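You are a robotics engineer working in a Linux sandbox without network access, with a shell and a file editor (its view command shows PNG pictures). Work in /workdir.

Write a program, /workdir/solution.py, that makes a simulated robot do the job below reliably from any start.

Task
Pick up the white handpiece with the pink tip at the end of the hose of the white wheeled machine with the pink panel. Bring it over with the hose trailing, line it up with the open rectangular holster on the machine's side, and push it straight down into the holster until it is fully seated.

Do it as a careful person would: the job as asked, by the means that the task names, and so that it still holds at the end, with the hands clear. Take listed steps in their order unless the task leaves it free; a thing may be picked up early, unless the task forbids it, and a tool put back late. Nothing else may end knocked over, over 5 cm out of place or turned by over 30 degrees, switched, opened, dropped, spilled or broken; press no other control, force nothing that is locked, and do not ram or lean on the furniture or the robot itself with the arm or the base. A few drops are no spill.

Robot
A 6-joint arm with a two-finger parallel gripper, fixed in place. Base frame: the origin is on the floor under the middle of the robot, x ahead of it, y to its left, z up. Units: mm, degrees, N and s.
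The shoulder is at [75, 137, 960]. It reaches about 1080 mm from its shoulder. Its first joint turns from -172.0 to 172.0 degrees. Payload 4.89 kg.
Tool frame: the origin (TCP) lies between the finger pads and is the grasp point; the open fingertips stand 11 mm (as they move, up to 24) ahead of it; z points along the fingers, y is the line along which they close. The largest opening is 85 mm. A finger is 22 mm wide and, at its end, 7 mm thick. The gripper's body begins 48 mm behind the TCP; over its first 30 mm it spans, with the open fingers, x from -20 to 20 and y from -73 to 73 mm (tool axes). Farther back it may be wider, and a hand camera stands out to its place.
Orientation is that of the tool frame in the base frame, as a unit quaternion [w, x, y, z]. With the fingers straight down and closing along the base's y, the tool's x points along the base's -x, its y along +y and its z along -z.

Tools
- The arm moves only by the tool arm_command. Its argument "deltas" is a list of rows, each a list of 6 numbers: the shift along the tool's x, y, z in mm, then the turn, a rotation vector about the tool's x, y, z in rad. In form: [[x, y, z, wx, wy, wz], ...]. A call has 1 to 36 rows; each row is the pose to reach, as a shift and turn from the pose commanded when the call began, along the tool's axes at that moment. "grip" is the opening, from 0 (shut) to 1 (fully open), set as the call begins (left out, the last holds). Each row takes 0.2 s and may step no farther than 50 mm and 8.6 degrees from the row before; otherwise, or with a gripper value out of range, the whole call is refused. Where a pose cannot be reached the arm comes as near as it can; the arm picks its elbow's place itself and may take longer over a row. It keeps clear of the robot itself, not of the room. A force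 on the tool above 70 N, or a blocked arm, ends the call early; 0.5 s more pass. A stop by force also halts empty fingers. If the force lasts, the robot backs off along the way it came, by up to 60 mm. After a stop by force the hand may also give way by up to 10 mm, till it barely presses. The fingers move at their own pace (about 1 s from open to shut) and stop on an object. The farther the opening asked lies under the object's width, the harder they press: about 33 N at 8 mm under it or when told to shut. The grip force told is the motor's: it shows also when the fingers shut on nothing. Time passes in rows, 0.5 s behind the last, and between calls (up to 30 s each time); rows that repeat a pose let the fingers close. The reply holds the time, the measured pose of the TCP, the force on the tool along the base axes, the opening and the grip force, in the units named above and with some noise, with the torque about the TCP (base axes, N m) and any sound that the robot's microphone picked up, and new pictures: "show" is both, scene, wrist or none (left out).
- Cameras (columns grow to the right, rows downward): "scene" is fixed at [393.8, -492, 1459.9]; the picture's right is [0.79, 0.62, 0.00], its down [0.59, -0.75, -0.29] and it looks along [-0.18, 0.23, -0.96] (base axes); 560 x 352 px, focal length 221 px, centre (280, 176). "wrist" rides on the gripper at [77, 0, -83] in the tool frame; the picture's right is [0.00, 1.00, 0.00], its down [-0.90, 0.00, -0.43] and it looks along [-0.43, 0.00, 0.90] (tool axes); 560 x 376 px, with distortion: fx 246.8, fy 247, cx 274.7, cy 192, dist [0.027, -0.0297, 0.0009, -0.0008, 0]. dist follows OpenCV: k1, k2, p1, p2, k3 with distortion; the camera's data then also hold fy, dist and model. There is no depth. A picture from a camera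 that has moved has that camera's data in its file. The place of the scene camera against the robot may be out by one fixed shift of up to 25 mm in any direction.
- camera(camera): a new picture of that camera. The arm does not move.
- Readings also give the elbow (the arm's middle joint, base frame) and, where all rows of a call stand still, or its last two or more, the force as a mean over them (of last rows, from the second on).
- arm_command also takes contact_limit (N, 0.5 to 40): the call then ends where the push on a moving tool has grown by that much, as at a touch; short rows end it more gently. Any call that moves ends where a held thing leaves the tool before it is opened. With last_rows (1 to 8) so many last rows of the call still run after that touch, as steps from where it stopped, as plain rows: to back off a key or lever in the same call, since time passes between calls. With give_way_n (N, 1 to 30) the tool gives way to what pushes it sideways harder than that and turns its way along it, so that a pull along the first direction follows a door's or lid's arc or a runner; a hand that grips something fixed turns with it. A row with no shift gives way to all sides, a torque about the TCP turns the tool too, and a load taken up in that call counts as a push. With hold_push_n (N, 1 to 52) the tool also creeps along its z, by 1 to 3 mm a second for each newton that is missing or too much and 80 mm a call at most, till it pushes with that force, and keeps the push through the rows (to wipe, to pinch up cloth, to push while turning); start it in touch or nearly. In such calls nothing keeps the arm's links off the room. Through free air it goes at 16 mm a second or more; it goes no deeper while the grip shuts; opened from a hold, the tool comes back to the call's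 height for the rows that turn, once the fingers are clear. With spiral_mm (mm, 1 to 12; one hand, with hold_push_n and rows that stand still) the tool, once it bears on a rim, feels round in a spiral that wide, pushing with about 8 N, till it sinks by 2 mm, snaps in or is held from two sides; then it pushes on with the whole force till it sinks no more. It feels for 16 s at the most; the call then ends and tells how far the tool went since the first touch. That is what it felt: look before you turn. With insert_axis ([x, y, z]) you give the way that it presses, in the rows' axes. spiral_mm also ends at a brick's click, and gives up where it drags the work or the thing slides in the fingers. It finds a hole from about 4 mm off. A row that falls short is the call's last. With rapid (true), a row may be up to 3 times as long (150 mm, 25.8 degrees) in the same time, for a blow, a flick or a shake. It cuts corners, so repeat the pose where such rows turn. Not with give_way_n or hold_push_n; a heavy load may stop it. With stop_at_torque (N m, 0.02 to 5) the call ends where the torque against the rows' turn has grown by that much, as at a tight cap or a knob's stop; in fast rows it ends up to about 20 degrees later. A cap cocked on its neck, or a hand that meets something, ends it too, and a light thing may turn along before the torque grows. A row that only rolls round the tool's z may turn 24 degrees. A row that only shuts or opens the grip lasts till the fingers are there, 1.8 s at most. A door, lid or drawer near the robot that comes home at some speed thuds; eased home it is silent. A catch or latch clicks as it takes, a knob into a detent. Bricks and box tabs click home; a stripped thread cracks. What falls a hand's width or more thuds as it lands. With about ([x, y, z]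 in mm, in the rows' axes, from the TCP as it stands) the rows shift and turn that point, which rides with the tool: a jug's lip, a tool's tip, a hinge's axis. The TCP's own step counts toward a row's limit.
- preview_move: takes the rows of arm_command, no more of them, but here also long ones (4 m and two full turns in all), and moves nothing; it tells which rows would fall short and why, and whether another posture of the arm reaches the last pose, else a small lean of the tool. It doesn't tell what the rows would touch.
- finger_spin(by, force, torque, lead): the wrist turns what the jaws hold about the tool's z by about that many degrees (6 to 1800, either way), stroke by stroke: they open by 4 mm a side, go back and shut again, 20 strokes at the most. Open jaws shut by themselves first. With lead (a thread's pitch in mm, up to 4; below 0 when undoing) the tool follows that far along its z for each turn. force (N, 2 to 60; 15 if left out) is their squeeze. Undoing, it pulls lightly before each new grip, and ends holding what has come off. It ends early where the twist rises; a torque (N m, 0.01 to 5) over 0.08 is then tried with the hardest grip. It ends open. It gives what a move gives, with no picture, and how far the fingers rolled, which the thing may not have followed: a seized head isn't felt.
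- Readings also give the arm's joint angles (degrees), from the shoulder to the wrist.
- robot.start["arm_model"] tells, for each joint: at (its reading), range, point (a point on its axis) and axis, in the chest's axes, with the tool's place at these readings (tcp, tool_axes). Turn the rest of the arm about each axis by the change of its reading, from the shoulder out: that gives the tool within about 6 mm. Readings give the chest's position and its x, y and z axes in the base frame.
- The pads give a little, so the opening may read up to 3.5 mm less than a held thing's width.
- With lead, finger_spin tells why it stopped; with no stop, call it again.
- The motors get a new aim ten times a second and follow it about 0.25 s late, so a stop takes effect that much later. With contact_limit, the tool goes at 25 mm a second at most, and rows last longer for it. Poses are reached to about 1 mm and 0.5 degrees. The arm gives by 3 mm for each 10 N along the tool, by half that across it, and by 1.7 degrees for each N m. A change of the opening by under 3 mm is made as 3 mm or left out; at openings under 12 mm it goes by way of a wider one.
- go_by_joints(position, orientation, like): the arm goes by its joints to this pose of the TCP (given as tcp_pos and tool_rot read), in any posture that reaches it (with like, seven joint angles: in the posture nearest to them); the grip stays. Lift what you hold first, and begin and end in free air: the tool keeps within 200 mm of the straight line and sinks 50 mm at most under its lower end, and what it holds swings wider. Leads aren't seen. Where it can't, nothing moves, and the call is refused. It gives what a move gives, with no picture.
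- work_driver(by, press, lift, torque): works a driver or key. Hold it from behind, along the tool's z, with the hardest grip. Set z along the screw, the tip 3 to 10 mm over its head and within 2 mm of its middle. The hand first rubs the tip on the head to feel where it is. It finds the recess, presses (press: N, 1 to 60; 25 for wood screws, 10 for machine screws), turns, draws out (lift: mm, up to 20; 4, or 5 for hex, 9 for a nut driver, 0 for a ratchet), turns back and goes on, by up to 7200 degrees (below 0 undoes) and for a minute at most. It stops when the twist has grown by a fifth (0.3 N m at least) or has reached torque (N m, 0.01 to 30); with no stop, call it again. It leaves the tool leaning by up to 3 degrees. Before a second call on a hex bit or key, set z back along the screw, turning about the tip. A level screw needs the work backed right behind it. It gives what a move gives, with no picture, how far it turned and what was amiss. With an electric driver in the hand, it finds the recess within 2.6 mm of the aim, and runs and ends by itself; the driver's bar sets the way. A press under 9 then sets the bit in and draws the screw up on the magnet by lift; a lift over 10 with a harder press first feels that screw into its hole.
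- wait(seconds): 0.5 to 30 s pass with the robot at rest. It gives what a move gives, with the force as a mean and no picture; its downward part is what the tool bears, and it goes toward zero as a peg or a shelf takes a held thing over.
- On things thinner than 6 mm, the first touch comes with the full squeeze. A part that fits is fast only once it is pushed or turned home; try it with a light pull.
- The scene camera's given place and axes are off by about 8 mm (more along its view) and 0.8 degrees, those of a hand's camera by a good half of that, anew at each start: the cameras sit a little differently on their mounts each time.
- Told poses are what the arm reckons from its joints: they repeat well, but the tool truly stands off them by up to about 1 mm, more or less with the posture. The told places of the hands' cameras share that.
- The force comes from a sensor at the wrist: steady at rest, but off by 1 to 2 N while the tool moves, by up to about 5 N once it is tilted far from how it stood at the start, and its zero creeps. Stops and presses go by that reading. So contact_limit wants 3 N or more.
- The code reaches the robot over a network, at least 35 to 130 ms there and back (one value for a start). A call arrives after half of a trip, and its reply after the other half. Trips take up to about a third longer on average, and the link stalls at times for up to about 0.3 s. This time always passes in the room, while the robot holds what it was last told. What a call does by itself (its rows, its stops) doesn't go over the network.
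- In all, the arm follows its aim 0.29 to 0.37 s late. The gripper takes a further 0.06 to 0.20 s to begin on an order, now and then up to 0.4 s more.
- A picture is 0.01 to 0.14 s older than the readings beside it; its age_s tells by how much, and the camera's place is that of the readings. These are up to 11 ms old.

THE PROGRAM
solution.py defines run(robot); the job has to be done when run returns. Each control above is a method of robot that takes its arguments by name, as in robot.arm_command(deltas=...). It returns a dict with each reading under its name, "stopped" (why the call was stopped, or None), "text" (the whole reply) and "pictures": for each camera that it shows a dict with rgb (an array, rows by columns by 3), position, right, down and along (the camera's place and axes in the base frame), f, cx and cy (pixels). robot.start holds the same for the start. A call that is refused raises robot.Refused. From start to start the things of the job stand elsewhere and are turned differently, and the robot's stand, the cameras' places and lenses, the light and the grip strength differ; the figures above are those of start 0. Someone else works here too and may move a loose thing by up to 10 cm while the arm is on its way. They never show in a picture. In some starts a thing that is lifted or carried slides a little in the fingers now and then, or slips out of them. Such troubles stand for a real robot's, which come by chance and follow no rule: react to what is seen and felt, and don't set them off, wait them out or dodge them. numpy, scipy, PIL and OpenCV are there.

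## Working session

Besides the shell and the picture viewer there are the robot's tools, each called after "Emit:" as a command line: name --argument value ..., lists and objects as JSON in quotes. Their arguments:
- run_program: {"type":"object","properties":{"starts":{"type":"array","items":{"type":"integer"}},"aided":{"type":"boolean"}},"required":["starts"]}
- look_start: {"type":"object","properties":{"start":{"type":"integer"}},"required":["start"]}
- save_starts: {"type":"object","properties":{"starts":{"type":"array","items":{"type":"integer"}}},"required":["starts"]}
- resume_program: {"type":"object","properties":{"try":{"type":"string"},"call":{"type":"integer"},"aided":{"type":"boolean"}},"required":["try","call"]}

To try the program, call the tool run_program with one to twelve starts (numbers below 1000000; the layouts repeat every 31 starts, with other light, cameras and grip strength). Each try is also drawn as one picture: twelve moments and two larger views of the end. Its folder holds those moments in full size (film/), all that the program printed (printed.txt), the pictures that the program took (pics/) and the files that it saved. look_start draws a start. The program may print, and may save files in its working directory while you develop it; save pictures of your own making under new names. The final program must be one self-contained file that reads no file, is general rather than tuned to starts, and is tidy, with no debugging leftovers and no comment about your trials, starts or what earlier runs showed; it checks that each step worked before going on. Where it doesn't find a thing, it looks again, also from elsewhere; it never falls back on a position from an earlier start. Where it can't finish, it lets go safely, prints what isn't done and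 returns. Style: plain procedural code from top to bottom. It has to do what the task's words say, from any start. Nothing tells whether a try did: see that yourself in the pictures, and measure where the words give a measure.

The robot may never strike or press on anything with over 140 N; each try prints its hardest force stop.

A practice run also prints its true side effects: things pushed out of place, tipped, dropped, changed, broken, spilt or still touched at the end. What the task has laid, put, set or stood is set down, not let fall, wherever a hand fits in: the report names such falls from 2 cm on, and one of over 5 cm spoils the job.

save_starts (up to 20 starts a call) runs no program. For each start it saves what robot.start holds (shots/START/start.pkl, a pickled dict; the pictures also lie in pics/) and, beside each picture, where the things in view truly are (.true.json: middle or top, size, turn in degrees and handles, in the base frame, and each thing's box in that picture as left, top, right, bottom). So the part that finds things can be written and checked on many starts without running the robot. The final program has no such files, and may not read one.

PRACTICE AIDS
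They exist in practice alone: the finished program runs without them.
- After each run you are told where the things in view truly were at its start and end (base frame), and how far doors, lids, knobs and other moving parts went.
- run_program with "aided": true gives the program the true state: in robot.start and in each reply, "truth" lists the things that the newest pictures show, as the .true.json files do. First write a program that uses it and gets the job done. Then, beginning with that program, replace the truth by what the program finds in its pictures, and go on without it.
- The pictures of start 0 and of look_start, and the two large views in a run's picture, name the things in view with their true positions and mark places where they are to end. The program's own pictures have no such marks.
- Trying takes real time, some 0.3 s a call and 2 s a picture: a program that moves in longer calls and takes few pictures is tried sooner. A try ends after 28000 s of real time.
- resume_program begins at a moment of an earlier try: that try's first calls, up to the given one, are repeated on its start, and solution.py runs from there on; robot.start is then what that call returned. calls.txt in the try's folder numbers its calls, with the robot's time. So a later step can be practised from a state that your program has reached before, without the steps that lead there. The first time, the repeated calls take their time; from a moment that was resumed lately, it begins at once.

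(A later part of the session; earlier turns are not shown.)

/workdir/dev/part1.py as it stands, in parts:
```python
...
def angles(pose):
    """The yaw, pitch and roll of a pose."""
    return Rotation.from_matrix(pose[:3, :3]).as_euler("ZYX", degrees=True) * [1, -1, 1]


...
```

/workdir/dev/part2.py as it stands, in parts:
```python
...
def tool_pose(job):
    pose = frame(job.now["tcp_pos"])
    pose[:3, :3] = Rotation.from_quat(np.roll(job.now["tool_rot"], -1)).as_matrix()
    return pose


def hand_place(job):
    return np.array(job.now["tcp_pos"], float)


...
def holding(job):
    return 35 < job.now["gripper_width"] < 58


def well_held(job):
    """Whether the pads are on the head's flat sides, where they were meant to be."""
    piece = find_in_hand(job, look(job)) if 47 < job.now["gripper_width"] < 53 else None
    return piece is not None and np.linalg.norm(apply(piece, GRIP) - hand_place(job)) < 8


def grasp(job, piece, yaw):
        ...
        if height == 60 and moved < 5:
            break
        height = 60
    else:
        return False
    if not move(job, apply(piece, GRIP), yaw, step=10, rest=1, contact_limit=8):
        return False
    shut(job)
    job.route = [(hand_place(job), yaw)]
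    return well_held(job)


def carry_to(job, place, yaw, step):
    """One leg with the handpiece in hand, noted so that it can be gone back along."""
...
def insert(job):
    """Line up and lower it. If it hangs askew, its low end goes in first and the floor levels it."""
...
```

```bash
cd /workdir && python3 dev/sum.py 030; for s in 24 28; do echo == $s; grep -B3 -A3 -E "left the tool|< (carry|grasp|insert) False" runs/030_start$s/out.txt | cut -c1-170; grep "look hp" runs/030_start$s/out.txt | cut -c1-90 | sed -n '7,16p'; done; for s in 20 23 29; do echo == $s; awk '{printf "%s%s ", int($2), substr($4,1,1)}' runs/028_start$s/calls.txt; echo; done
```

```text
start20 0/180/-180 F8 Tz94 w50-50 fm0.89 press0 measure_machine  hp[-2.1 -1.5 51. ] yaw 5 tilt 4 up[0 3] holster[1.8 0.6] | ok
start23 -59/180/0 F3 Tz22 w50-50 fm0.89 press0 measure_machine  hp[ 4.3 -1.7 50. ] yaw -178 tilt 0 up[0 0] holster[-0.8 -2.3] | ok
start24 -0/0/0 -1/0/0 F3 Tz46 w40-50 fm0.87 press0 measure_machine carry #20  the held thing left the tool;  hp[-0.4 -1.7 52. ] yaw 5 tilt 5 up[-1  5] holster[ 1.6 -0.9] | ok
start26 12/0/0 F2 Tz60 w50-50 fm0.94 press0 measure_machine measure_machine  hp[-1.5 -3.8 50. ] yaw 5 tilt 1 up[0 1] holster[ 0.5 -0.8] | ok
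start27 -54/0/0 F3 Tz59 w50-50 fm0.90 press0 measure_machine  hp[-3.7  1.1 50. ] yaw -1 tilt 0 up[0 0] holster[ 1.4 -1.7] | ok
start28 -36/180/0 -39/180/0 F1 Tz18 w42-50 fm0.86 press0 measure_machine carry #21  the held thing left the tool;  hp[ 6.4 -4.6 50. ] yaw 177 tilt 0 up[0 0] holster[ 0.5 -0.5] | ok
start29 45/180/-180 F8 Tz86 w50-50 fm0.84 press1 measure_machine  hp[-2.9 -5.4 50. ] yaw 7 tilt 0 up[0 0] holster[ 2.2 -1.6] | ok
== 24
  < well_held True 
< grasp True 
> carry
  #20 t30 [ -11.7 -277.   -10.7] y-1 F[ 0.3  0.3 -0.5] T[ 14   0 -12] w40.3 stopped in row 6: the held thing left the tool; the commanded pose is  
< carry False 
> put_back
  #21 t31 [ -11.3 -277.   -10.7] y-1 F[0.4 1.  0. ] T[-6 -8 -7] w40.0 stopped in row 2: the force on the tool changed by as much as was aske 
  > release
    #19 look hp[ -44.8 -274.2  -67. ] yaw -7 tilt 0 up[0 0] holster[ 0.1 -0.3]
#30 look hp[ -41.7 -273.5  -67. ] yaw -7 tilt 0 holster[ 0.1 -0.3]
  #32 look hp[ -31.4 -277.   -67. ] yaw -6 tilt 0 holster[ 8.6 -3.5]
  #34 look hp[ -31.4 -277.   -67. ] yaw -6 tilt 0 holster[ 8.6 -3.5]
  #36 look hp[ -31.4 -277.   -67. ] yaw -6 tilt 0 holster[ 8.6 -3.5]
  #39 look hp[ -40.5 -273.8  -67. ] yaw -6 tilt 0 up[0 0] holster[ 0.6 -0.4]
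  #41 look hp[ -40.5 -273.8  -67. ] yaw -6 tilt 0 up[0 0] holster[ 0.6 -0.4]
  #43 look hp[ -40.5 -273.8  -67. ] yaw -6 tilt 0 up[0 0] holster[ 0.6 -0.4]
    #46 look hp[ -40.5 -273.8  -67. ] yaw -6 tilt 0 up[0 0] holster[ 0.6 -0.4]
    #48 look hp[ -40.5 -273.8  -22. ] yaw -6 tilt 0 up[0 0] holster[ 0.6 -0.4]
== 28
  < well_held True 
< grasp True 
> carry
  #21 t33 [  66.1 -137.5   -8.6] y-35 F[-0.  -0.4 -0.8] T[ 5  3 -3] w41.5 stopped in row 6: the held thing left the tool; the commanded pose is  
< carry False 
> put_back
  #22 t34 [  66.1 -138.4   -9.1] y-36 F[ 0.3 -0.  -0.1] T[  3  10 -27] w40.3 stopped in row 2: the force on the tool changed by as much as was aske 
  > release
    #20 look hp[  92.1 -156.3  -67. ] yaw 144 tilt 1 holster[1.3 0.1]
#31 look hp[  91.1 -156.3  -67. ] yaw 142 tilt 1 holster[1.3 0.1]
  #33 look hp[  94.7 -157.6  -67. ] yaw 142 tilt 1 holster[ 4.4 -1.6]
  #35 look hp[  94.7 -157.6  -67. ] yaw 142 tilt 1 holster[ 4.4 -1.6]
  #37 look hp[  94.7 -157.6  -67. ] yaw 142 tilt 1 holster[ 4.4 -1.6]
  #40 look hp[  90.7 -156.3  -67. ] yaw 142 tilt 1 up[1 1] holster[1.1 0.1]
  #43 look hp[  90.7 -156.3  -67. ] yaw 142 tilt 1 up[1 1] holster[1.1 0.1]
  #45 look hp[  90.7 -156.3  -67. ] yaw 142 tilt 1 up[1 1] holster[1.1 0.1]
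    #48 look hp[  90.7 -156.3  -67. ] yaw 142 tilt 1 holster[1.1 0.1]
    #50 look hp[  91.8 -155.4  -23. ] yaw 142 tilt 1 holster[1.1 0.1]
== 20
0c 2a 2c 4a 4c 7a 7c 10a 10c 15a 16a 16c 19a 19c 20a 20c 24a 26a 26c 28a 28c 31a 33a 35a 37a 38a 42a 44a 45a 48a 48c 49a 49c 53a 53c 56a 56c 61a 62a 62c 64a 64c 66a 66c 69a 72a 72c 74a 74c 77a 79a 82a 85a 88a 90a 92a 95a 96c 97a 98c 99a 101a 103a 104a 104c 108a 111a 114a 116a 117a 119a 123a 125a 126a 126c 128a 128c 
== 23
0c 2a 2c 4a 4c 7a 7c 11a 11c 16a 17a 17c 20a 22a 22c 23a 24c 27a 30a 30c 33a 33c 35a 37a 39a 41a 43a 47a 49a 51a 54a 54c 56a 56c 59a 59c 63a 63c 68a 70a 70c 72a 75a 75c 76a 76c 80a 83a 83c 85a 85c 87a 91a 94a 96a 99a 99c 102a 102c 103a 106a 108a 108c 112a 115a 118a 120a 121a 123a 127a 129a 131a 131c 133a 133c 
== 29
0c 3a 3c 5a 5c 8a 8c 12a 12c 17a 18a 18c 20a 22a 22c 23a 23c 26a 29a 29c 32a 33a 35a 37a 38a 40a 44a 46a 47a 50a 50c 52a 52c 55a 55c 59a 59c 63a 65a 65c 67a 69a 69c 70a 70c 74a 76a 76c 78a 78c 81a 83a 86a 89a 91a 94a 97a 99a 102a 102c 104a 104c 105a 108a 110a 111a 111c 116a 118a 121a 122a 124a 126a 129a 131a 133a 133c 134a 134c 138a 139a 143a 146a 150a 152a 155a 158a 161a 162a 163c 164a 164c 
```

```bash
cd /workdir && (cat dev/part1.py dev/part2.py dev/tail.py; echo "ARM_SPAN=720.0") > solution.py
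```

```text
(no output)
```

Emit:
run_program --starts '[57,58,54,49]' --aided true

```text
start 57: the program ran to its end; ended at 298 s after 175 calls; force stops 0; side effects: none; picture: runs/031_start57/film.png
truly, at the start (base frame, mm): light pulse handpiece middle [808.0, -432.0, 712.0], turned -79.0 degrees; handpiece holster top [715.0, -213.0, 779.0], turned -92.0 degrees; charging dock middle [-2888.0, -433.0, 894.0], turned 142.0 degrees; light pulse machine ready button middle [620.0, -61.0, 789.0], slid to -0.0 (shut 0.0, open 4.0); light pulse machine plus button middle [623.0, 49.0, 789.0], slid to -0.0 (shut 0.0, open 4.0); light pulse machine minus button middle [624.0, 89.0, 789.0], slid to -0.0 (shut 0.0, open 4.0)
truly, at the end (base frame, mm): light pulse handpiece middle [807.0, -436.0, 712.0], turned -82.0 degrees; charging dock middle [-2888.0, -433.0, 894.0], turned 142.0 degrees; handpiece trigger button middle [790.0, -438.0, 717.0], slid to -0.0 (shut 0.0, open 4.0); rolling side table middle [754.0, -525.0, 363.0], turned -92.0 degrees; handpiece hose middle [533.0, -287.0, 611.0]
truly, parts that move: light pulse machine ready button slides from 0 (shut) to 4 (open) mm: -0 at the start, -0 to -0 on the way, -0 at the end; light pulse machine plus button slides from 0 (shut) to 4 (open) mm: -0 at the start, -0 to -0 on the way, -0 at the end; light pulse machine minus button slides from 0 (shut) to 4 (open) mm: -0 at the start, -0 to -0 on the way, -0 at the end; handpiece trigger button slides from 0 (shut) to 4 (open) mm: -0 at the start, -0 to -0 on the way, -0 at the end
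Not done: the handpiece could not be brought into the holster.

start 58: the program ran to its end; ended at 80 s after 47 calls; force stops 0; side effects: none; picture: runs/031_start58/film.png
truly, at the start (base frame, mm): light pulse handpiece middle [751.0, -515.0, 712.0], turned -144.0 degrees; handpiece holster top [723.0, -254.0, 779.0], turned -92.0 degrees; charging dock middle [-3008.0, -441.0, 894.0], turned -84.0 degrees
truly, at the end (base frame, mm): light pulse handpiece middle [719.0, -254.0, 829.0], turned -93.0 degrees; handpiece holster top [723.0, -254.0, 779.0], turned -92.0 degrees; charging dock middle [-3008.0, -441.0, 894.0], turned -84.0 degrees; handpiece trigger button middle [702.0, -253.0, 834.0], slid to -0.0 (shut 0.0, open 4.0); light pulse machine ready button middle [629.0, -101.0, 789.0], slid to -0.0 (shut 0.0, open 4.0); light pulse machine plus button middle [634.0, 9.0, 789.0], slid to -0.0 (shut 0.0, open 4.0); light pulse machine minus button middle [635.0, 49.0, 789.0], slid to -0.0 (shut 0.0, open 4.0)
truly, parts that move: light pulse machine plus button slides from 0 (shut) to 4 (open) mm: -0 at the start, -0 to -0 on the way, -0 at the end; light pulse machine minus button slides from 0 (shut) to 4 (open) mm: -0 at the start, -0 to -0 on the way, -0 at the end; light pulse machine ready button slides from 0 (shut) to 4 (open) mm: -0 at the start, -0 to -0 on the way, -0 at the end; handpiece trigger button slides from 0 (shut) to 4 (open) mm: -0 at the start, -0 to -0 on the way, -0 at the end
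The handpiece is seated in its holster.

start 54: the program ran to its end; ended at 77 s after 44 calls; force stops 0; side effects: none; picture: runs/031_start54/film.png
truly, at the start (base frame, mm): light pulse handpiece middle [794.0, -434.0, 712.0], turned 32.0 degrees; handpiece holster top [663.0, -149.0, 779.0], turned -86.0 degrees
truly, at the end (base frame, mm): light pulse handpiece middle [668.0, -149.0, 829.0], turned 96.0 degrees; handpiece holster top [663.0, -149.0, 779.0], turned -86.0 degrees; handpiece trigger button middle [685.0, -147.0, 834.0], slid to -0.0 (shut 0.0, open 4.0); handpiece hose middle [626.0, -227.0, 729.0]; light pulse machine ready button middle [552.0, -8.0, 789.0], slid to -0.0 (shut 0.0, open 4.0); light pulse machine plus button middle [543.0, 102.0, 789.0], slid to -0.0 (shut 0.0, open 4.0); light pulse machine minus button middle [540.0, 142.0, 789.0], slid to -0.0 (shut 0.0, open 4.0)
truly, parts that move: light pulse machine ready button slides from 0 (shut) to 4 (open) mm: -0 at the start, -0 to -0 on the way, -0 at the end; light pulse machine plus button slides from 0 (shut) to 4 (open) mm: -0 at the start, -0 to -0 on the way, -0 at the end; light pulse machine minus button slides from 0 (shut) to 4 (open) mm: -0 at the start, -0 to -0 on the way, -0 at the end; handpiece trigger button slides from 0 (shut) to 4 (open) mm: -0 at the start, -0 to -0 on the way, -0 at the end
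The handpiece is seated in its holster.

start 49: the program ran to its end; ended at 318 s after 175 calls; force stops 0; side effects: none; picture: runs/031_start49/film.png
truly, at the start (base frame, mm): light pulse handpiece middle [741.0, -521.0, 712.0], turned 139.0 degrees; handpiece holster top [649.0, -252.0, 779.0], turned -94.0 degrees; charging dock middle [-3007.0, -311.0, 894.0], turned -83.0 degrees
truly, at the end (base frame, mm): light pulse handpiece middle [741.0, -520.0, 712.0], turned 143.0 degrees; charging dock middle [-3007.0, -311.0, 894.0], turned -83.0 degrees; handpiece trigger button middle [752.0, -507.0, 717.0], slid to -0.0 (shut 0.0, open 4.0); rolling side table middle [677.0, -566.0, 363.0], turned -94.0 degrees; handpiece hose middle [614.0, -263.0, 619.0]
truly, parts that move: light pulse machine ready button slides from 0 (shut) to 4 (open) mm: -0 at the start, -0 to -0 on the way, -0 at the end; light pulse machine plus button slides from 0 (shut) to 4 (open) mm: -0 at the start, -0 to -0 on the way, -0 at the end; light pulse machine minus button slides from 0 (shut) to 4 (open) mm: -0 at the start, -0 to -0 on the way, -0 at the end; handpiece trigger button slides from 0 (shut) to 4 (open) mm: -0 at the start, -0 to -0 on the way, -0 at the end
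Not done: the handpiece could not be brought into the holster.
```

```bash
cd /workdir && n=$(ls runs | tail -1 | cut -c1-3); echo $n; python3 dev/sum.py $n; for s in 57 54; do echo == $s; sed -n '/> grasp/,/> push_home/p' runs/${n}_start$s/out.txt | head -42 | cut -c1-130; done
```

```text
031
start49 49/180/-180 51/180/-180 52/180/-180 52/180/-180 52/180/-180 53/180/-180 53/180/-180 F0 Tz0 w0-0 fm9.00 press0 measure_machine well_held grasp well_held grasp well_held grasp well_held grasp well_held grasp well_held grasp well_held grasp  hp[ 109.6 -261.6  -67. ] yaw -123 tilt 0 up[0 0] | Not done: the handpiece could not be brought into the holste
start54 -59/180/0 F3 Tz18 w50-50 fm0.93 press0  hp[ 4.6 -1.3 50. ] yaw -179 tilt 0 up[0 0] holster[-0.3 -0.9] | ok
start57 11/0/0 11/0/0 10/0/0 10/0/0 9/0/0 9/0/0 8/0/0 F0 Tz0 w0-0 fm9.00 press0 measure_machine well_held grasp well_held grasp well_held grasp well_held grasp well_held grasp well_held grasp well_held grasp  hp[  99.  -218.2  -67. ] yaw 10 tilt 0 up[0 0] | Not done: the handpiece could not be brought into the holste
start58 -54/0/0 F2 Tz58 w50-50 fm0.93 press0 measure_machine  hp[-4.2 -0.5 50. ] yaw -1 tilt 0 up[0 0] holster[-0.2 -0.3] | ok
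== 57
> grasp
  #13 t18 [ 134.9 -209.3  221.7] y11 F[-0.5 -0.4 -0.5] T[  5 -10   6] w85.3  
  #14 t20 [ 133.8 -209.1   73.5] y11 F[-0.3 -0.1 -0.3] T[-2 -2  0] w85.3  
  #15 look hp[ 101.9 -215.1  -67. ] yaw 13 tilt 0 up[0 0]
  #16 t22 [ 132.4 -207.8    6.2] y11 F[-0.3 -0.  -0.1] T[ 7 -6  3] w85.3  
  #17 look hp[ 101.9 -215.1  -67. ] yaw 13 tilt 0 up[0 0]
  #18 t25 [ 133.5 -208.4  -54.1] y11 F[-1.  -0.8  0.4] T[ 15 -13   7] w85.3  
  #19 t28 [ 133.1 -207.6  -52.4] y11 F[-0.3  1.5  2.4] T[ 32 -13   1] w57.2  
  < well_held False 
< grasp False 
> put_back
  #20 t29 [ 132.8 -207.5  -51.9] y10 F[0.6 2.8 6. ] T[47 -6  4] w56.7  
  > release
    #21 t31 [ 132.5 -207.8  -51.4] y10 F[-0.1  0.  -0.1] T[ 1 -3  0] w62.1  
    #22 t32 [ 133.2 -208.6  -41.9] y11 F[-0.5 -0.5  0. ] T[ 8 -8  1] w62.1  
    #23 t35 [ 133.2 -208.6  -42. ] y11 F[-0.5 -0.4 -0.2] T[ 5 -5  0] w72.1  
    #24 t38 [ 133.9 -208.8   88.1] y11 F[ 0.2 -0.2 -0.4] T[ 4  2 -1] w72.1  
    #25 t40 [ 133.9 -208.8   88.1] y11 F[ 0.4 -0.5 -0.4] T[ 5  2 -1] w85.3  
  < release None 
< put_back None 
#26 t42 [ 133.1 -209.   270.8] y10 F[ 0.3  0.2 -0.4] T[-4  4 -4] w85.3  
#27 t45 [ -0.7 169.8 279.1] y-2 F[-0.9 -0.3  0.1] T[20 -1  0] w85.3  
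#28 look hp[ 100.9 -216.1  -67. ] yaw 12 tilt 0 holster[1.2 0.5]
> measure_machine
  #29 t46 [ -0.3 170.  280.3] y-2 F[-0.4 -0.2  0.2] T[ 2 -7 -3] w85.3  
  #30 look hp[  92.3 -219.8  -67. ] yaw 12 tilt 0 holster[-5.7 -2.4]
  #31 t50 [ 20.1 259.9 259.6] y-87 F[ 0.5 -0.9  0.2] T[15 14  2] w85.3  
  #32 look hp[  92.3 -219.8  -67. ] yaw 12 tilt 0 holster[-5.7 -2.4]
  #33 t53 [ 29.8 170.2 240.1] y-167 F[ 1.  -0.1  0.3] T[-4 22 -1] w85.3  
  #34 look hp[  92.3 -219.8  -67. ] yaw 12 tilt 0 holster[-5.7 -2.4]
< measure_machine True M[ 714.2 -213.8] -1.9 mount[-0.2 -6.  -3.2][ 0.   0.5 -0.2]
> find_handpiece
  #35 t58 [   2.4 -184.1  251.2] y-17 F[-0.4 -0.5  0.8] T[ 9 -5  1] w85.3  
  #36 t59 [   0.1 -220.1  249.2] y-2 F[-1.2 -0.3  0.5] T[  4 -22   3] w85.3  
  #37 look hp[  99.9 -216.   -67. ] yaw 12 tilt 0 up[0 0] holster[0.8 0.8]
< find_handpiece pose[  99.3 -217.1  -67.4][12.4 -0.   0. ]  
< plan_turn 10.503724468446805 flip 0 end 0
> grasp
  #38 t61 [ 131.4 -209.3  221.4] y11 F[ 0.2 -1.3  0.4] T[18  3  6] w85.3  
  #39 t63 [ 132.3 -210.8   75.8] y11 F[-0.7 -0.1 -0. ] T[  3 -10   2] w85.3  
  #40 look hp[  99.9 -216.   -67. ] yaw 12 tilt 0 up[0 0]
  #41 t65 [ 131.2 -209.3    5.2] y10 F[-0.1 -0.3  0.4] T[7 4 0] w85.3  
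== 54
> grasp
  #11 t20 [  96.6 -265.8  221.5] y-58 F[0.5 1.4 0.8] T[-19   7   4] w85.2  
  #12 t21 [  96.5 -266.5   73.2] y-59 F[ 0.1  0.4 -0.3] T[-5  2  0] w85.2  
  #13 look hp[ 110.  -294.3  -67. ] yaw 118 tilt 0 up[0 0] holster[ 0.6 -0.3]
  #14 t23 [  95.2 -266.2    4.9] y-58 F[-0.4  0.1 -0.2] T[-4 -1  1] w85.2  
  #15 look hp[ 110.  -294.3  -67. ] yaw 118 tilt 0 up[0 0] holster[ 0.6 -0.3]
  #16 t26 [  95.6 -266.4  -53.5] y-58 F[ 0.3  0.3 -0.1] T[-5  7  2] w85.2  
  #17 t29 [  95.5 -265.8  -54.2] y-58 F[0.9 0.3 0.4] T[-7 -6  5] w50.1  
  > well_held
    #18 look hp[ 110.  -294.3  -67. ] yaw 118 tilt 0 up[0 0] holster[ 0.6 -0.3]
    < find_in_hand pose[ 111.2 -294.   -66. ][117.9  -0.2   0.2] 
  < well_held True 
< grasp True 
> carry
  #19 t31 [  95.4 -265.2   -9.3] y-59 F[ 1.7  0.5 -6.6] T[-10 -23 -16] w50.1  
  > well_held
    #20 look hp[ 110.1 -293.3  -22. ] yaw 118 tilt 1 up[ 0 -1] holster[ 0.6 -0.3]
    < find_in_hand pose[ 111.  -293.2  -21.2][117.6  -0.1  -0.2] 
  < well_held True 
  #21 t33 [  95.4 -265.8   60.5] y-58 F[ 2.5  0.6 -7.3] T[-24 -38 -18] w50.1  
  #22 t37 [ -42.6 -184.2   59.6] y-27 F[-1.8  0.8 -6.9] T[-14   4   1] w50.1  
  #23 t39 [ -48.1 -199.5   60. ] y4 F[-1.1  0.5 -6.9] T[ -3   4 -14] w50.1  
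  #24 t41 [ -48.5 -190.   163.4] y4 F[-0.6  0.2 -7. ] T[ -6  10 -14] w50.1  
  #25 t44 [-33.1  -0.5 162.9] y4 F[-1.7  1.1 -6.5] T[-5 17  6] w50.1  
< carry True 
> insert
  #26 look hp[ -0.4  -0.2 143. ] yaw 180 tilt 1 up[ 1 -1] holster[ 0.6 -0.3]
  < follow_machine 0.9903846153846154 M[ 662.8 -148.6] 4.3 mount[-0.5 -5.1 -1. ][ 0.2 -0.2  0.2]
  < find_in_hand pose[ -0.6  -0.5 145.6][179.8   0.1  -0. ] 
  #27 t47 [-30.6   0.2 108. ] y5 F[-2.1  1.5 -6. ] T[ 0 14  9] w50.1  
  #28 look hp[ 2.2  0.4 88. ] yaw -179 tilt 1 up[ 1 -1] holster[ 0.2 -0.4]
  < follow_machine 0.9586776859504132 M[ 663.3 -148.1] 4.6 mount[-0.5 -5.1 -1. ][ 0.2 -0.2  0.2]
  < find_in_hand pose[ 1.5 -0.2 90.2][179.7   0.4   0.2] 
  #29 t48 [-30.7  -0.3 108.1] y5 F[-1.8  1.6 -5.9] T[-2 17  7] w50.1  
  #30 t51 [-30.3  -0.7  69.4] y5 F[-1.9  1.  -4. ] T[ 8 41 14] w50.1  
  #31 t52 [-30.1  -0.3  69. ] y5 F[-0.9  0.1  7.9] T[ 8 30  4] w50.1  
  #32 look hp[ 2.7 -0.2 50. ] yaw -180 tilt 0 up[0 0] holster[-0.3 -0.9]
  < find_in_hand pose[ 2.2 -0.1 52. ][179.9  -0.4   0.8] 
< insert True 
> push_home
```

```bash
cd /workdir && grep -B1 "< well_held False" runs/031_start49/out.txt | head -2; python3 - <<'E'
s=open('dev/part2.py').read()
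def rep(a,b):
    global s
    assert s.count(a)==1,a
    s=s.replace(a,b)
rep('''return 35 < job.now["gripper_width"] < 58''','''return 35 < job.now["gripper_width"] < 64''')
rep('''    job.route = [(hand_place(job), yaw)]
    return well_held(job)
''','''    job.route = [(hand_place(job), yaw)]
    if abs(angles(tool_pose(job))[2]) < 178:
        return holding(job)  # pads that lean sideways come flat on the head only once it is lifted
    return well_held(job)
''')
open('dev/part2.py','w').write(s)
E
(cat dev/part1.py dev/part2.py dev/tail.py; echo "ARM_SPAN=720.0") > solution.py
```

```text
  #19 t32 [  89.5 -287.8  -53.6] y49 F[-0.1 -1.9  0.7] T[-24  -6  16] w53.5  
  < well_held False 
```

Emit:
run_program --starts '[57,49]' --aided true

```text
start 57: the program ran to its end; ended at 216 s after 128 calls; force stops 0; side effects: none; picture: runs/032_start57/film.png
truly, at the start (base frame, mm): light pulse handpiece middle [808.0, -432.0, 712.0], turned -79.0 degrees; handpiece holster top [715.0, -213.0, 779.0], turned -92.0 degrees; charging dock middle [-2888.0, -433.0, 894.0], turned 142.0 degrees; light pulse machine ready button middle [620.0, -61.0, 789.0], slid to -0.0 (shut 0.0, open 4.0); light pulse machine plus button middle [623.0, 49.0, 789.0], slid to -0.0 (shut 0.0, open 4.0); light pulse machine minus button middle [624.0, 89.0, 789.0], slid to -0.0 (shut 0.0, open 4.0)
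truly, at the end (base frame, mm): light pulse handpiece middle [713.0, -216.0, 829.0], turned -86.0 degrees; handpiece holster top [717.0, -212.0, 779.0], turned -92.0 degrees; charging dock middle [-2888.0, -433.0, 894.0], turned 142.0 degrees; handpiece trigger button middle [696.0, -217.0, 834.0], slid to -0.0 (shut 0.0, open 4.0); light pulse machine ready button middle [621.0, -60.0, 789.0], slid to -0.0 (shut 0.0, open 4.0); light pulse machine plus button middle [624.0, 50.0, 789.0], slid to -0.0 (shut 0.0, open 4.0); light pulse machine minus button middle [625.0, 90.0, 789.0], slid to -0.0 (shut 0.0, open 4.0)
truly, parts that move: light pulse machine ready button slides from 0 (shut) to 4 (open) mm: -0 at the start, -0 to -0 on the way, -0 at the end; light pulse machine plus button slides from 0 (shut) to 4 (open) mm: -0 at the start, -0 to -0 on the way, -0 at the end; light pulse machine minus button slides from 0 (shut) to 4 (open) mm: -0 at the start, -0 to -0 on the way, -0 at the end; handpiece trigger button slides from 0 (shut) to 4 (open) mm: -0 at the start, -0 to -0 on the way, -0 at the end
The handpiece is seated in its holster.

start 49: the program ran to its end; ended at 156 s after 76 calls; force stops 0; side effects: none; picture: runs/032_start49/film.png
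truly, at the start (base frame, mm): light pulse handpiece middle [741.0, -521.0, 712.0], turned 139.0 degrees; handpiece holster top [649.0, -252.0, 779.0], turned -94.0 degrees; charging dock middle [-3007.0, -311.0, 894.0], turned -83.0 degrees
truly, at the end (base frame, mm): light pulse handpiece middle [640.0, -263.0, 843.0], turned -85.0 degrees; charging dock middle [-3007.0, -311.0, 894.0], turned -83.0 degrees; handpiece trigger button middle [624.0, -265.0, 851.0], slid to -0.0 (shut 0.0, open 4.0); light pulse machine ready button middle [558.0, -105.0, 789.0], slid to -0.0 (shut 0.0, open 4.0); handpiece hose middle [495.0, -273.0, 681.0]; light pulse machine plus button middle [562.0, 5.0, 789.0], slid to -0.0 (shut 0.0, open 4.0); light pulse machine minus button middle [563.0, 45.0, 789.0], slid to -0.0 (shut 0.0, open 4.0)
truly, parts that move: light pulse machine ready button slides from 0 (shut) to 4 (open) mm: -0 at the start, -0 to -0 on the way, -0 at the end; light pulse machine plus button slides from 0 (shut) to 4 (open) mm: -0 at the start, -0 to -0 on the way, -0 at the end; light pulse machine minus button slides from 0 (shut) to 4 (open) mm: -0 at the start, -0 to -0 on the way, -0 at the end; handpiece trigger button slides from 0 (shut) to 4 (open) mm: -0 at the start, -0 to -0 on the way, -0 at the end
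Not done: the handpiece is in the holster but not fully seated.
```

```bash
cd /workdir && n=$(ls runs | tail -1 | cut -c1-3); echo $n; python3 dev/sum.py $n; for s in 57 49; do echo == $s; sed -n '/> grasp/,/> push_home/p' runs/${n}_start$s/out.txt | sed -n 6,22p | cut -c1-130; done
```

```text
032
start49 49/180/-180 F7 Tz100 w50-50 fm0.79 press2 measure_machine finish  hp[-11.5  -8.8  64. ] yaw 8 tilt 10 up[10 -1] | Not done: the handpiece is in the holster but not fully seat
start57 11/0/0 9/0/0 8/0/0 8/0/0 F3 Tz60 w50-50 fm0.96 press0 measure_machine well_held carry well_held carry well_held carry  hp[-2.1 -2.1 50. ] yaw 6 tilt 1 up[0 1] holster[1.8 2. ] | ok
== 57
  #17 look hp[ 102.4 -215.   -67. ] yaw 13 tilt 0 up[0 0]
  #18 t25 [ 133.4 -207.7  -53.7] y10 F[-1.2 -0.7 -0.1] T[ 12 -17   7] w85.3  
  #19 t28 [ 132.9 -207.3  -52.2] y10 F[-1.7  0.4  2.5] T[ 35 -36  12] w56.7  
< grasp True 
> carry
  #20 t30 [ 133.8 -207.5   -9.1] y10 F[-0.4  0.6 -6.8] T[  7 -33  -6] w50.0  
  > well_held
    #21 look hp[ 105.4 -215.9  -29. ] yaw 10 tilt 11 up[-3 10]
    < find_in_hand pose[ 103.3 -216.5  -29.2][  9.8  -2.  -10.8] 
  < well_held False 
< carry False 
> put_back
  #22 t32 [ 132.9 -207.3  -43.2] y10 F[-2.2 -0.8 -3.4] T[ 34 -17  -1] w50.0 stopped in row 6: the force on the tool changed by as 
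  > release
    #23 t34 [ 132.8 -207.7  -43.1] y10 F[-0.9 -1.7 -0.1] T[ 5 -7  4] w55.9  
    #24 t36 [ 132.8 -207.5  -43.3] y10 F[-0.7 -0.7  0.9] T[15 -9  4] w62.1  
    #25 t38 [ 132.8 -207.3  -31.4] y10 F[-0.4 -0.2 -1.1] T[ 2 -6  2] w62.1  
== 49
  #17 look hp[ 110.  -262.5  -67. ] yaw -127 tilt 0 up[0 0]
  #18 t29 [  89.3 -287.9  -54.7] y48 F[-0.6 -0.5  0.7] T[ 4 -8  1] w85.2  
  #19 t32 [  89.4 -288.   -53.9] y49 F[-0.2 -1.5  0.8] T[-38 -14  14] w54.0  
< grasp True 
> carry
  #20 t34 [  88.9 -287.7   -9.9] y49 F[-0.  -1.  -6.5] T[ -8 -35  20] w49.9  
  > well_held
    #21 look hp[ 110.1 -263.5  -26. ] yaw -127 tilt 6
    < find_in_hand pose[ 110.5 -262.6  -26.3][-127.6    0.3    6.4] 
  < well_held True 
  #22 t36 [  89.2 -288.7   61. ] y49 F[ 0.2 -1.4 -6.9] T[ -7 -53  27] w49.9  
  #23 t40 [  36.  -248.5   61.6] y10 F[ 0.8 -1.2 -7.1] T[ -5 -57  42] w49.9  
  #24 t42 [  -3.6 -204.5   60.6] y-28 F[ 3.8 -2.7 -7.2] T[-14 -79  85] w49.9  
  #25 t45 [ -28.7 -169.1   60.3] y-67 F[ 6.4 -2.1 -6.5] T[-17 -99 100] w49.9  
  #26 t48 [  -6.6 -168.5   61.5] y-107 F[ 6.7  1.5 -5.5] T[ 22 -84  60] w49.9  
  #27 t51 [  11.2 -180.2   62.7] y-145 F[ 2.9  2.7 -4.5] T[ 34 -31  44] w49.9  
  #28 t54 [  16.5 -201.3   60.1] y-184 F[ 0.2  1.8 -4. ] T[10  4 60] w49.9  
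```

```bash
cd /workdir && sed -n '/> insert/,$p' runs/032_start49/out.txt | cut -c1-120 | grep -v "^ *>" | head -64
```

```text
  #31 look hp[  1.5  -1.1 135. ] yaw -0 tilt 16
  < follow_machine 0.8876404494382022 M[ 648.3 -251.7] -3.8 mount[ 0.5 -4.4  1.9][-0.  -0.3 -0.3]
  < find_in_hand pose[  1.3  -0.6 135.7][ 0.2 14.3  0. ] 
  #32 t62 [ 17.6  -0.2 135. ] y-184 F[-1.7 -0.5 -4.6] T[-6 63 52] w49.9  
  #33 look hp[-13.4  -0.2 108. ] yaw 1 tilt 16
  < follow_machine 0.8775510204081632 M[ 648.7 -251.8] -3.8 mount[ 0.5 -4.4  1.9][-0.  -0.3 -0.3]
  < find_in_hand pose[-14.7   0.1 110.1][-0.1 14.3  0.7] 
  #34 t63 [ 18.    0.2 134.2] y-184 F[-1.8 -0.7 -4.3] T[ 1 60 51] w49.9  
  #35 t66 [18.9 -0.4 94.5] y-184 F[-1.7  0.2 -3.4] T[ 2 52 44] w49.9  
  #36 t67 [24.5 -0.2 81.5] y-184 F[-1.2  0.2 -3.1] T[11 46 40] w49.9  
  #37 t69 [28.8 -0.4 75. ] y-184 F[-0.3  0.2 -1.3] T[ 5  5 42] w49.9 stopped in row 5: the force on the tool changed by 
  #38 look hp[-4.6 -0.5 62. ] yaw 1 tilt 9 up[9 0]
  < find_in_hand pose[-4.8 -1.9 62.2][ 1.3 -8.6  0.2] 
< insert True 
  #39 t75 [30.4 -1.4 67.7] y-183 F[-4.5  2.9 39. ] T[38 12 43] w49.9  
  #40 t78 [27.6  0.  68.5] y-183 F[-0.5 -0.   6.6] T[ 7 10 40] w49.9  
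< push_home True 
  #41 t81 [27.5 -0.9 69.6] y-182 F[ 0.1 -1.5  0.1] T[0 3 2] w55.2  
  #42 t83 [27.8 -0.5 68.6] y-182 F[0.3 0.  0.3] T[-6  4  2] w61.9  
  #43 t84 [27.4 -0.3 79.2] y-183 F[ 0.6 -0.3 -0.2] T[ 4  9 -1] w61.9  
  #44 t86 [27.4 -0.3 79.2] y-183 F[ 0.3  0.1 -0.2] T[-5  5 -1] w72.0  
  #45 t90 [ 27.4   0.3 209. ] y-183 F[-0.3  0.6 -0.3] T[-4  1  0] w72.0  
  #46 t92 [ 27.4   0.3 209. ] y-183 F[-0.2  0.6 -0.4] T[-4 -1 -1] w85.2  
< release None 
    #47 t94 [ 10.   -0.6 205.2] y-184 F[ 0.2  0.2 -0.2] T[-1  7  1] w85.2  
    #48 look hp[-9.2 -6.8 64. ] yaw 7 tilt 10 up[10  0]
    #49 t96 [-80.    0.3 204.8] y-184 F[-0.3  0.3 -0.2] T[-8  4  1] w85.2  
    #50 look hp[-9.2 -6.8 64. ] yaw 7 tilt 10 up[10  0]
    < follow_machine 0.8119266055045872 M[ 650.3 -252.1] -3.5 mount[ 0.5 -4.4  1.9][-0.  -0.3 -0.3]
  < look_in_holster pose[-11.2  -6.4  64.7][ 7.2 -9.5  1.3] 
    #51 t99 [-81.6   1.  204.8] y-184 F[ 0.5  0.5 -0.2] T[-8  6  0] w0.0  
    #52 t100 [-63.6 -12.8 193.7] y-184 F[0.4 0.6 0.3] T[-15   0   2] w0.0  
    #53 t104 [-64.1 -13.6 115.6] y-184 F[ 1.   0.9 -0.5] T[-12  14   2] w0.0  
    #54 t107 [-63.7 -13.6  99.8] y-184 F[0.5 0.7 1.6] T[-4  2  0] w0.0 stopped in row 9: the force on the tool changed b
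      #55 t111 [-61.5 -14.6  98.5] y-183 F[-2.7  4.4 45.5] T[15 61 14] w0.0  
      #56 t114 [-63.1 -13.8  99. ] y-184 F[ 2.6 -0.6 10.9] T[1 4 2] w0.0  
    < push_home True 
    #57 t117 [-63.9 -13.2 109.2] y-184 F[-0.4  0.7 -0.3] T[-9 -7 -1] w0.0  
    #58 t120 [-63.5 -13.3 218.6] y-184 F[-0.1  0.6 -0.3] T[-8  0 -1] w0.0  
    #59 t122 [-63.5 -13.3 218.6] y-184 F[-0.1  0.5 -0.5] T[-4 -3 -1] w85.2  
  < press_down True 
    #60 t124 [  9.9   0.9 205. ] y-184 F[0.6 0.7 0. ] T[-10  -6   2] w85.2  
    #61 look hp[-10.7  -9.6  64. ] yaw 7 tilt 10 up[10 -2]
    #62 t126 [-80.2  -0.8 204.8] y-184 F[-0.5  0.7 -0.2] T[-11   0   1] w85.2  
    #63 look hp[-10.7  -9.6  64. ] yaw 7 tilt 10 up[10 -2]
    < follow_machine 0.7909090909090909 M[ 651.9 -254.7] -2.7 mount[ 0.5 -4.4  1.9][-0.  -0.3 -0.3]
  < look_in_holster pose[-13.8  -7.2  63.9][ 6.6 -9.   2.2] 
    #64 t129 [-81.9   2.9 204.7] y-184 F[ 0.1  0.8 -0.1] T[-12   3   1] w0.0  
    #65 t131 [-66.2 -13.8 193.8] y-183 F[0.4 0.5 0.1] T[-7  2  1] w0.0  
    #66 t135 [-67.1 -13.4 113.7] y-183 F[-0.5  0.4  0.4] T[-5 -6  3] w0.0  
    #67 t137 [-66.9 -13.5 100.2] y-183 F[0.3 0.9 1.2] T[-6  3  1] w0.0 stopped in row 8: the force on the tool changed b
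      #68 t141 [-64.5 -14.5  98.6] y-182 F[-1.7  5.  45.4] T[-2 57  4] w0.0  
      #69 t144 [-65.3 -14.3  99.4] y-182 F[ 2.7  0.  10.4] T[-20   6   3] w0.0  
    < push_home True 
    #70 t147 [-66.4 -13.3 108.9] y-182 F[ 0.2  0.3 -0.3] T[-5  3  0] w0.0  
    #71 t150 [-66.5 -12.7 218.6] y-182 F[0.2 0.6 0.2] T[-8  8 -1] w0.0  
    #72 t153 [-66.5 -12.7 218.6] y-182 F[0.3 0.5 0.1] T[-7  4 -1] w85.2  
  < press_down True 
    #73 t154 [ 10.4   0.1 204.7] y-183 F[ 0.4  0.5 -0. ] T[-6 -7  1] w85.2  
    #74 look hp[-11.5  -8.8  64. ] yaw 8 tilt 10 up[10 -1]
    #75 t156 [-80.2   0.1 204.8] y-183 F[-0.6  0.4  0. ] T[-8 -2  1] w85.2  
    #76 look hp[-11.5  -8.8  64. ] yaw 8 tilt 10 up[10 -1]
    < follow_machine 0.7863636363636364 M[ 654.2 -256.5] -1.6 mount[ 0.5 -4.4  1.9][-0.  -0.3 -0.3]
  < look_in_holster pose[-14.8  -7.2  64.3][ 7.  -9.2  2.5] 
```

```bash
cd /workdir && python3 - <<'E'
import json,glob,re
t=json.load(open('shots/26/pics/000_scene.true.json'))
t=t.get('things',t) if isinstance(t,dict) else t
for x in t:
    if 'holster' in x['name'] or x['name']=='light pulse handpiece': print(x)
# in-hand poses through every insert so far
for d in sorted(glob.glob('runs/02[47]_*')+glob.glob('runs/03*')):
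    try: s=open(d+'/out.txt').read()
    except: continue
    for m in re.finditer(r'> insert(.*?)< insert (\w+)',s,re.S):
        P=re.findall(r'find_in_hand pose\[(.*?)\]\[(.*?)\]',m[1])
        P=[([float(v) for v in a.split()],[float(v) for v in b.split()]) for a,b in P]
        if max(abs(p[1][1]) for p in P)>3: print(d[5:],' '.join('x%.0f,z%.0f,p%.0f'%(a[0],a[2],b[1]) for a,b in P[-2:]))
E
ls runs/032_start49/pics | grep png | tr '\n' ' '
```

```text
{'name': 'light pulse handpiece', 'centre': [808.0, -432.0, 712.0], 'size': [50.0, 180.0, 100.0], 'yaw': -79.0, 'tilt': 0, 'foot_top_z': [662.0, 762.0], 'box': [355, 231, 407, 288]}
{'name': 'handpiece holster', 'top': [715.0, -213.0, 779.0], 'size': [58.0, 192.0], 'yaw': -92.0}
024_start32 x-8,z103,p10 x3,z50,p-0
024_start35 x14,z109,p14 x-4,z51,p-0
024_start40 x-11,z107,p10 x3,z51,p-1
024_start42 x-24,z117,p23 x8,z50,p1
024_start44 x-3,z97,p6 x2,z50,p2
024_start46 x-17,z111,p15 x4,z49,p1
024_start47 x-18,z112,p17 x6,z50,p2
024_start48 x-3,z97,p4 x2,z49,p0
024_start49 x-9,z102,p9 x4,z50,p0
024_start50 x-2,z95,p4 x1,z51,p-1
027_start125 x-11,z106,p12 x-2,z50,p-0
027_start128 x16,z110,p16 x2,z51,p-0
027_start130 x7,z100,p8 x2,z50,p-0
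027_start133 x-3,z92,p1 x-1,z50,p0
027_start135 x-19,z114,p19 x-3,z50,p1
027_start137 x-5,z96,p4 x-2,z50,p-0
027_start140 x-17,z113,p16 x-4,z50,p-3
027_start142 x-10,z104,p10 x-2,z50,p0
027_start143 x-6,z99,p5 x-2,z50,p0
027_start156 x-13,z110,p12 x-2,z50,p0
027_start164 x-11,z105,p9 x-4,z51,p-1
030_start20 x-8,z97,p6 x-2,z50,p-0
030_start24 x-10,z103,p9 x-3,z50,p-2
030_start26 x-16,z111,p15 x-4,z50,p1
030_start27 x-16,z112,p17 x-2,z50,p-1
030_start29 x-8,z103,p8 x-2,z50,p0
031_start58 x-19,z116,p20 x-4,z50,p2
032_start49 x-15,z110,p14 x-5,z62,p-9
032_start57 x-16,z111,p16 x-3,z50,p3
000_scene.png 000_wrist.png 001_wrist.png 003_wrist.png 006_wrist.png 008_wrist.png 011_wrist.png 015_wrist.png 018_wrist.png 021_wrist.png 026_wrist.png 040_wrist.png 043_wrist.png 049_wrist.png 063_wrist.png 065_wrist.png 081_wrist.png 083_wrist.png 097_wrist.png 099_wrist.png 
```

```bash
cd /workdir && for d in runs/02[47]_* runs/030_*; do if grep -q press_down $d/out.txt; then echo -n "${d#runs/} "; grep "< look_in_holster" $d/out.txt | sed 's/.*pose//' | tr -s ' ' | tr '\n' ' '; echo; fi; done
```

```text
024_start32 [-0.9 -4.5 52.1][ 5. -1.4 -1.6]  [-4.6 -4.5 49. ][ 4.6 0.4 -2.8]  
024_start40 [-2. -1.1 58.2][ 5.6 -4.8 -4.1]  [-5.7 -1. 51.6][ 5.2 0.5 -5.6]  
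024_start48 [ 1.6 -4.1 52.8][ 5.1 -1.7 -2. ]  [ 1. -4.7 49.3][ 4.9 0.5 -2.1]  
024_start49 [-4.2 -4.8 50.8][ 5.9 -1.7 -0.2]  [-5.4 -4.8 49.3][ 5.5 0.3 -1.1]  
024_start50 [-0.3 -1. 52.7][ 4.8 0.5 -6.9]  [ 0.2 -2.1 52.1][ 4.8 0.7 -6.7]  
027_start125 [-4.3 -4.8 52.1][ 5.3 -1. -1.2]  [-5.9 -4.6 49.4][ 5.5 0.2 -0.9]  
027_start133 [-4.4 1.8 56.5][ 4.7 -0.3 -7.9]  [-5.4 -1.5 52.9][ 4.8 0.6 -6.3]  
027_start141 [-3.4 -3.2 53.6][ 5.4 -2.1 -2.6]  [-4.2 -4. 50. ][ 5.4 0.5 -1.9]  
027_start143 [-4.8 -1.6 51.9][ 4.8 0.3 -6.3]  [-4.4 -1.1 51.8][ 5.1 0.7 -5.8]  
027_start156 [-4.5 -4.4 51.4][ 6.1 -1.4 0.2]  [-5.4 -4.6 49.7][ 5.7 0.4 -0.9]  
027_start164 [-2.2 -1.9 57.5][ 4.3 -3.7 -6.7]  [-5.3 -1.2 55. ][ 3.6 1.3 -8.9]  [-5.5 -2.2 52.5][ 4.7 0.4 -6.8]  
030_start29 [-4.7 -4.5 51. ][ 6. -0.7 -0.1]  [-5.3 -4.8 50.2][ 5.8 0.6 -0.6]  
```

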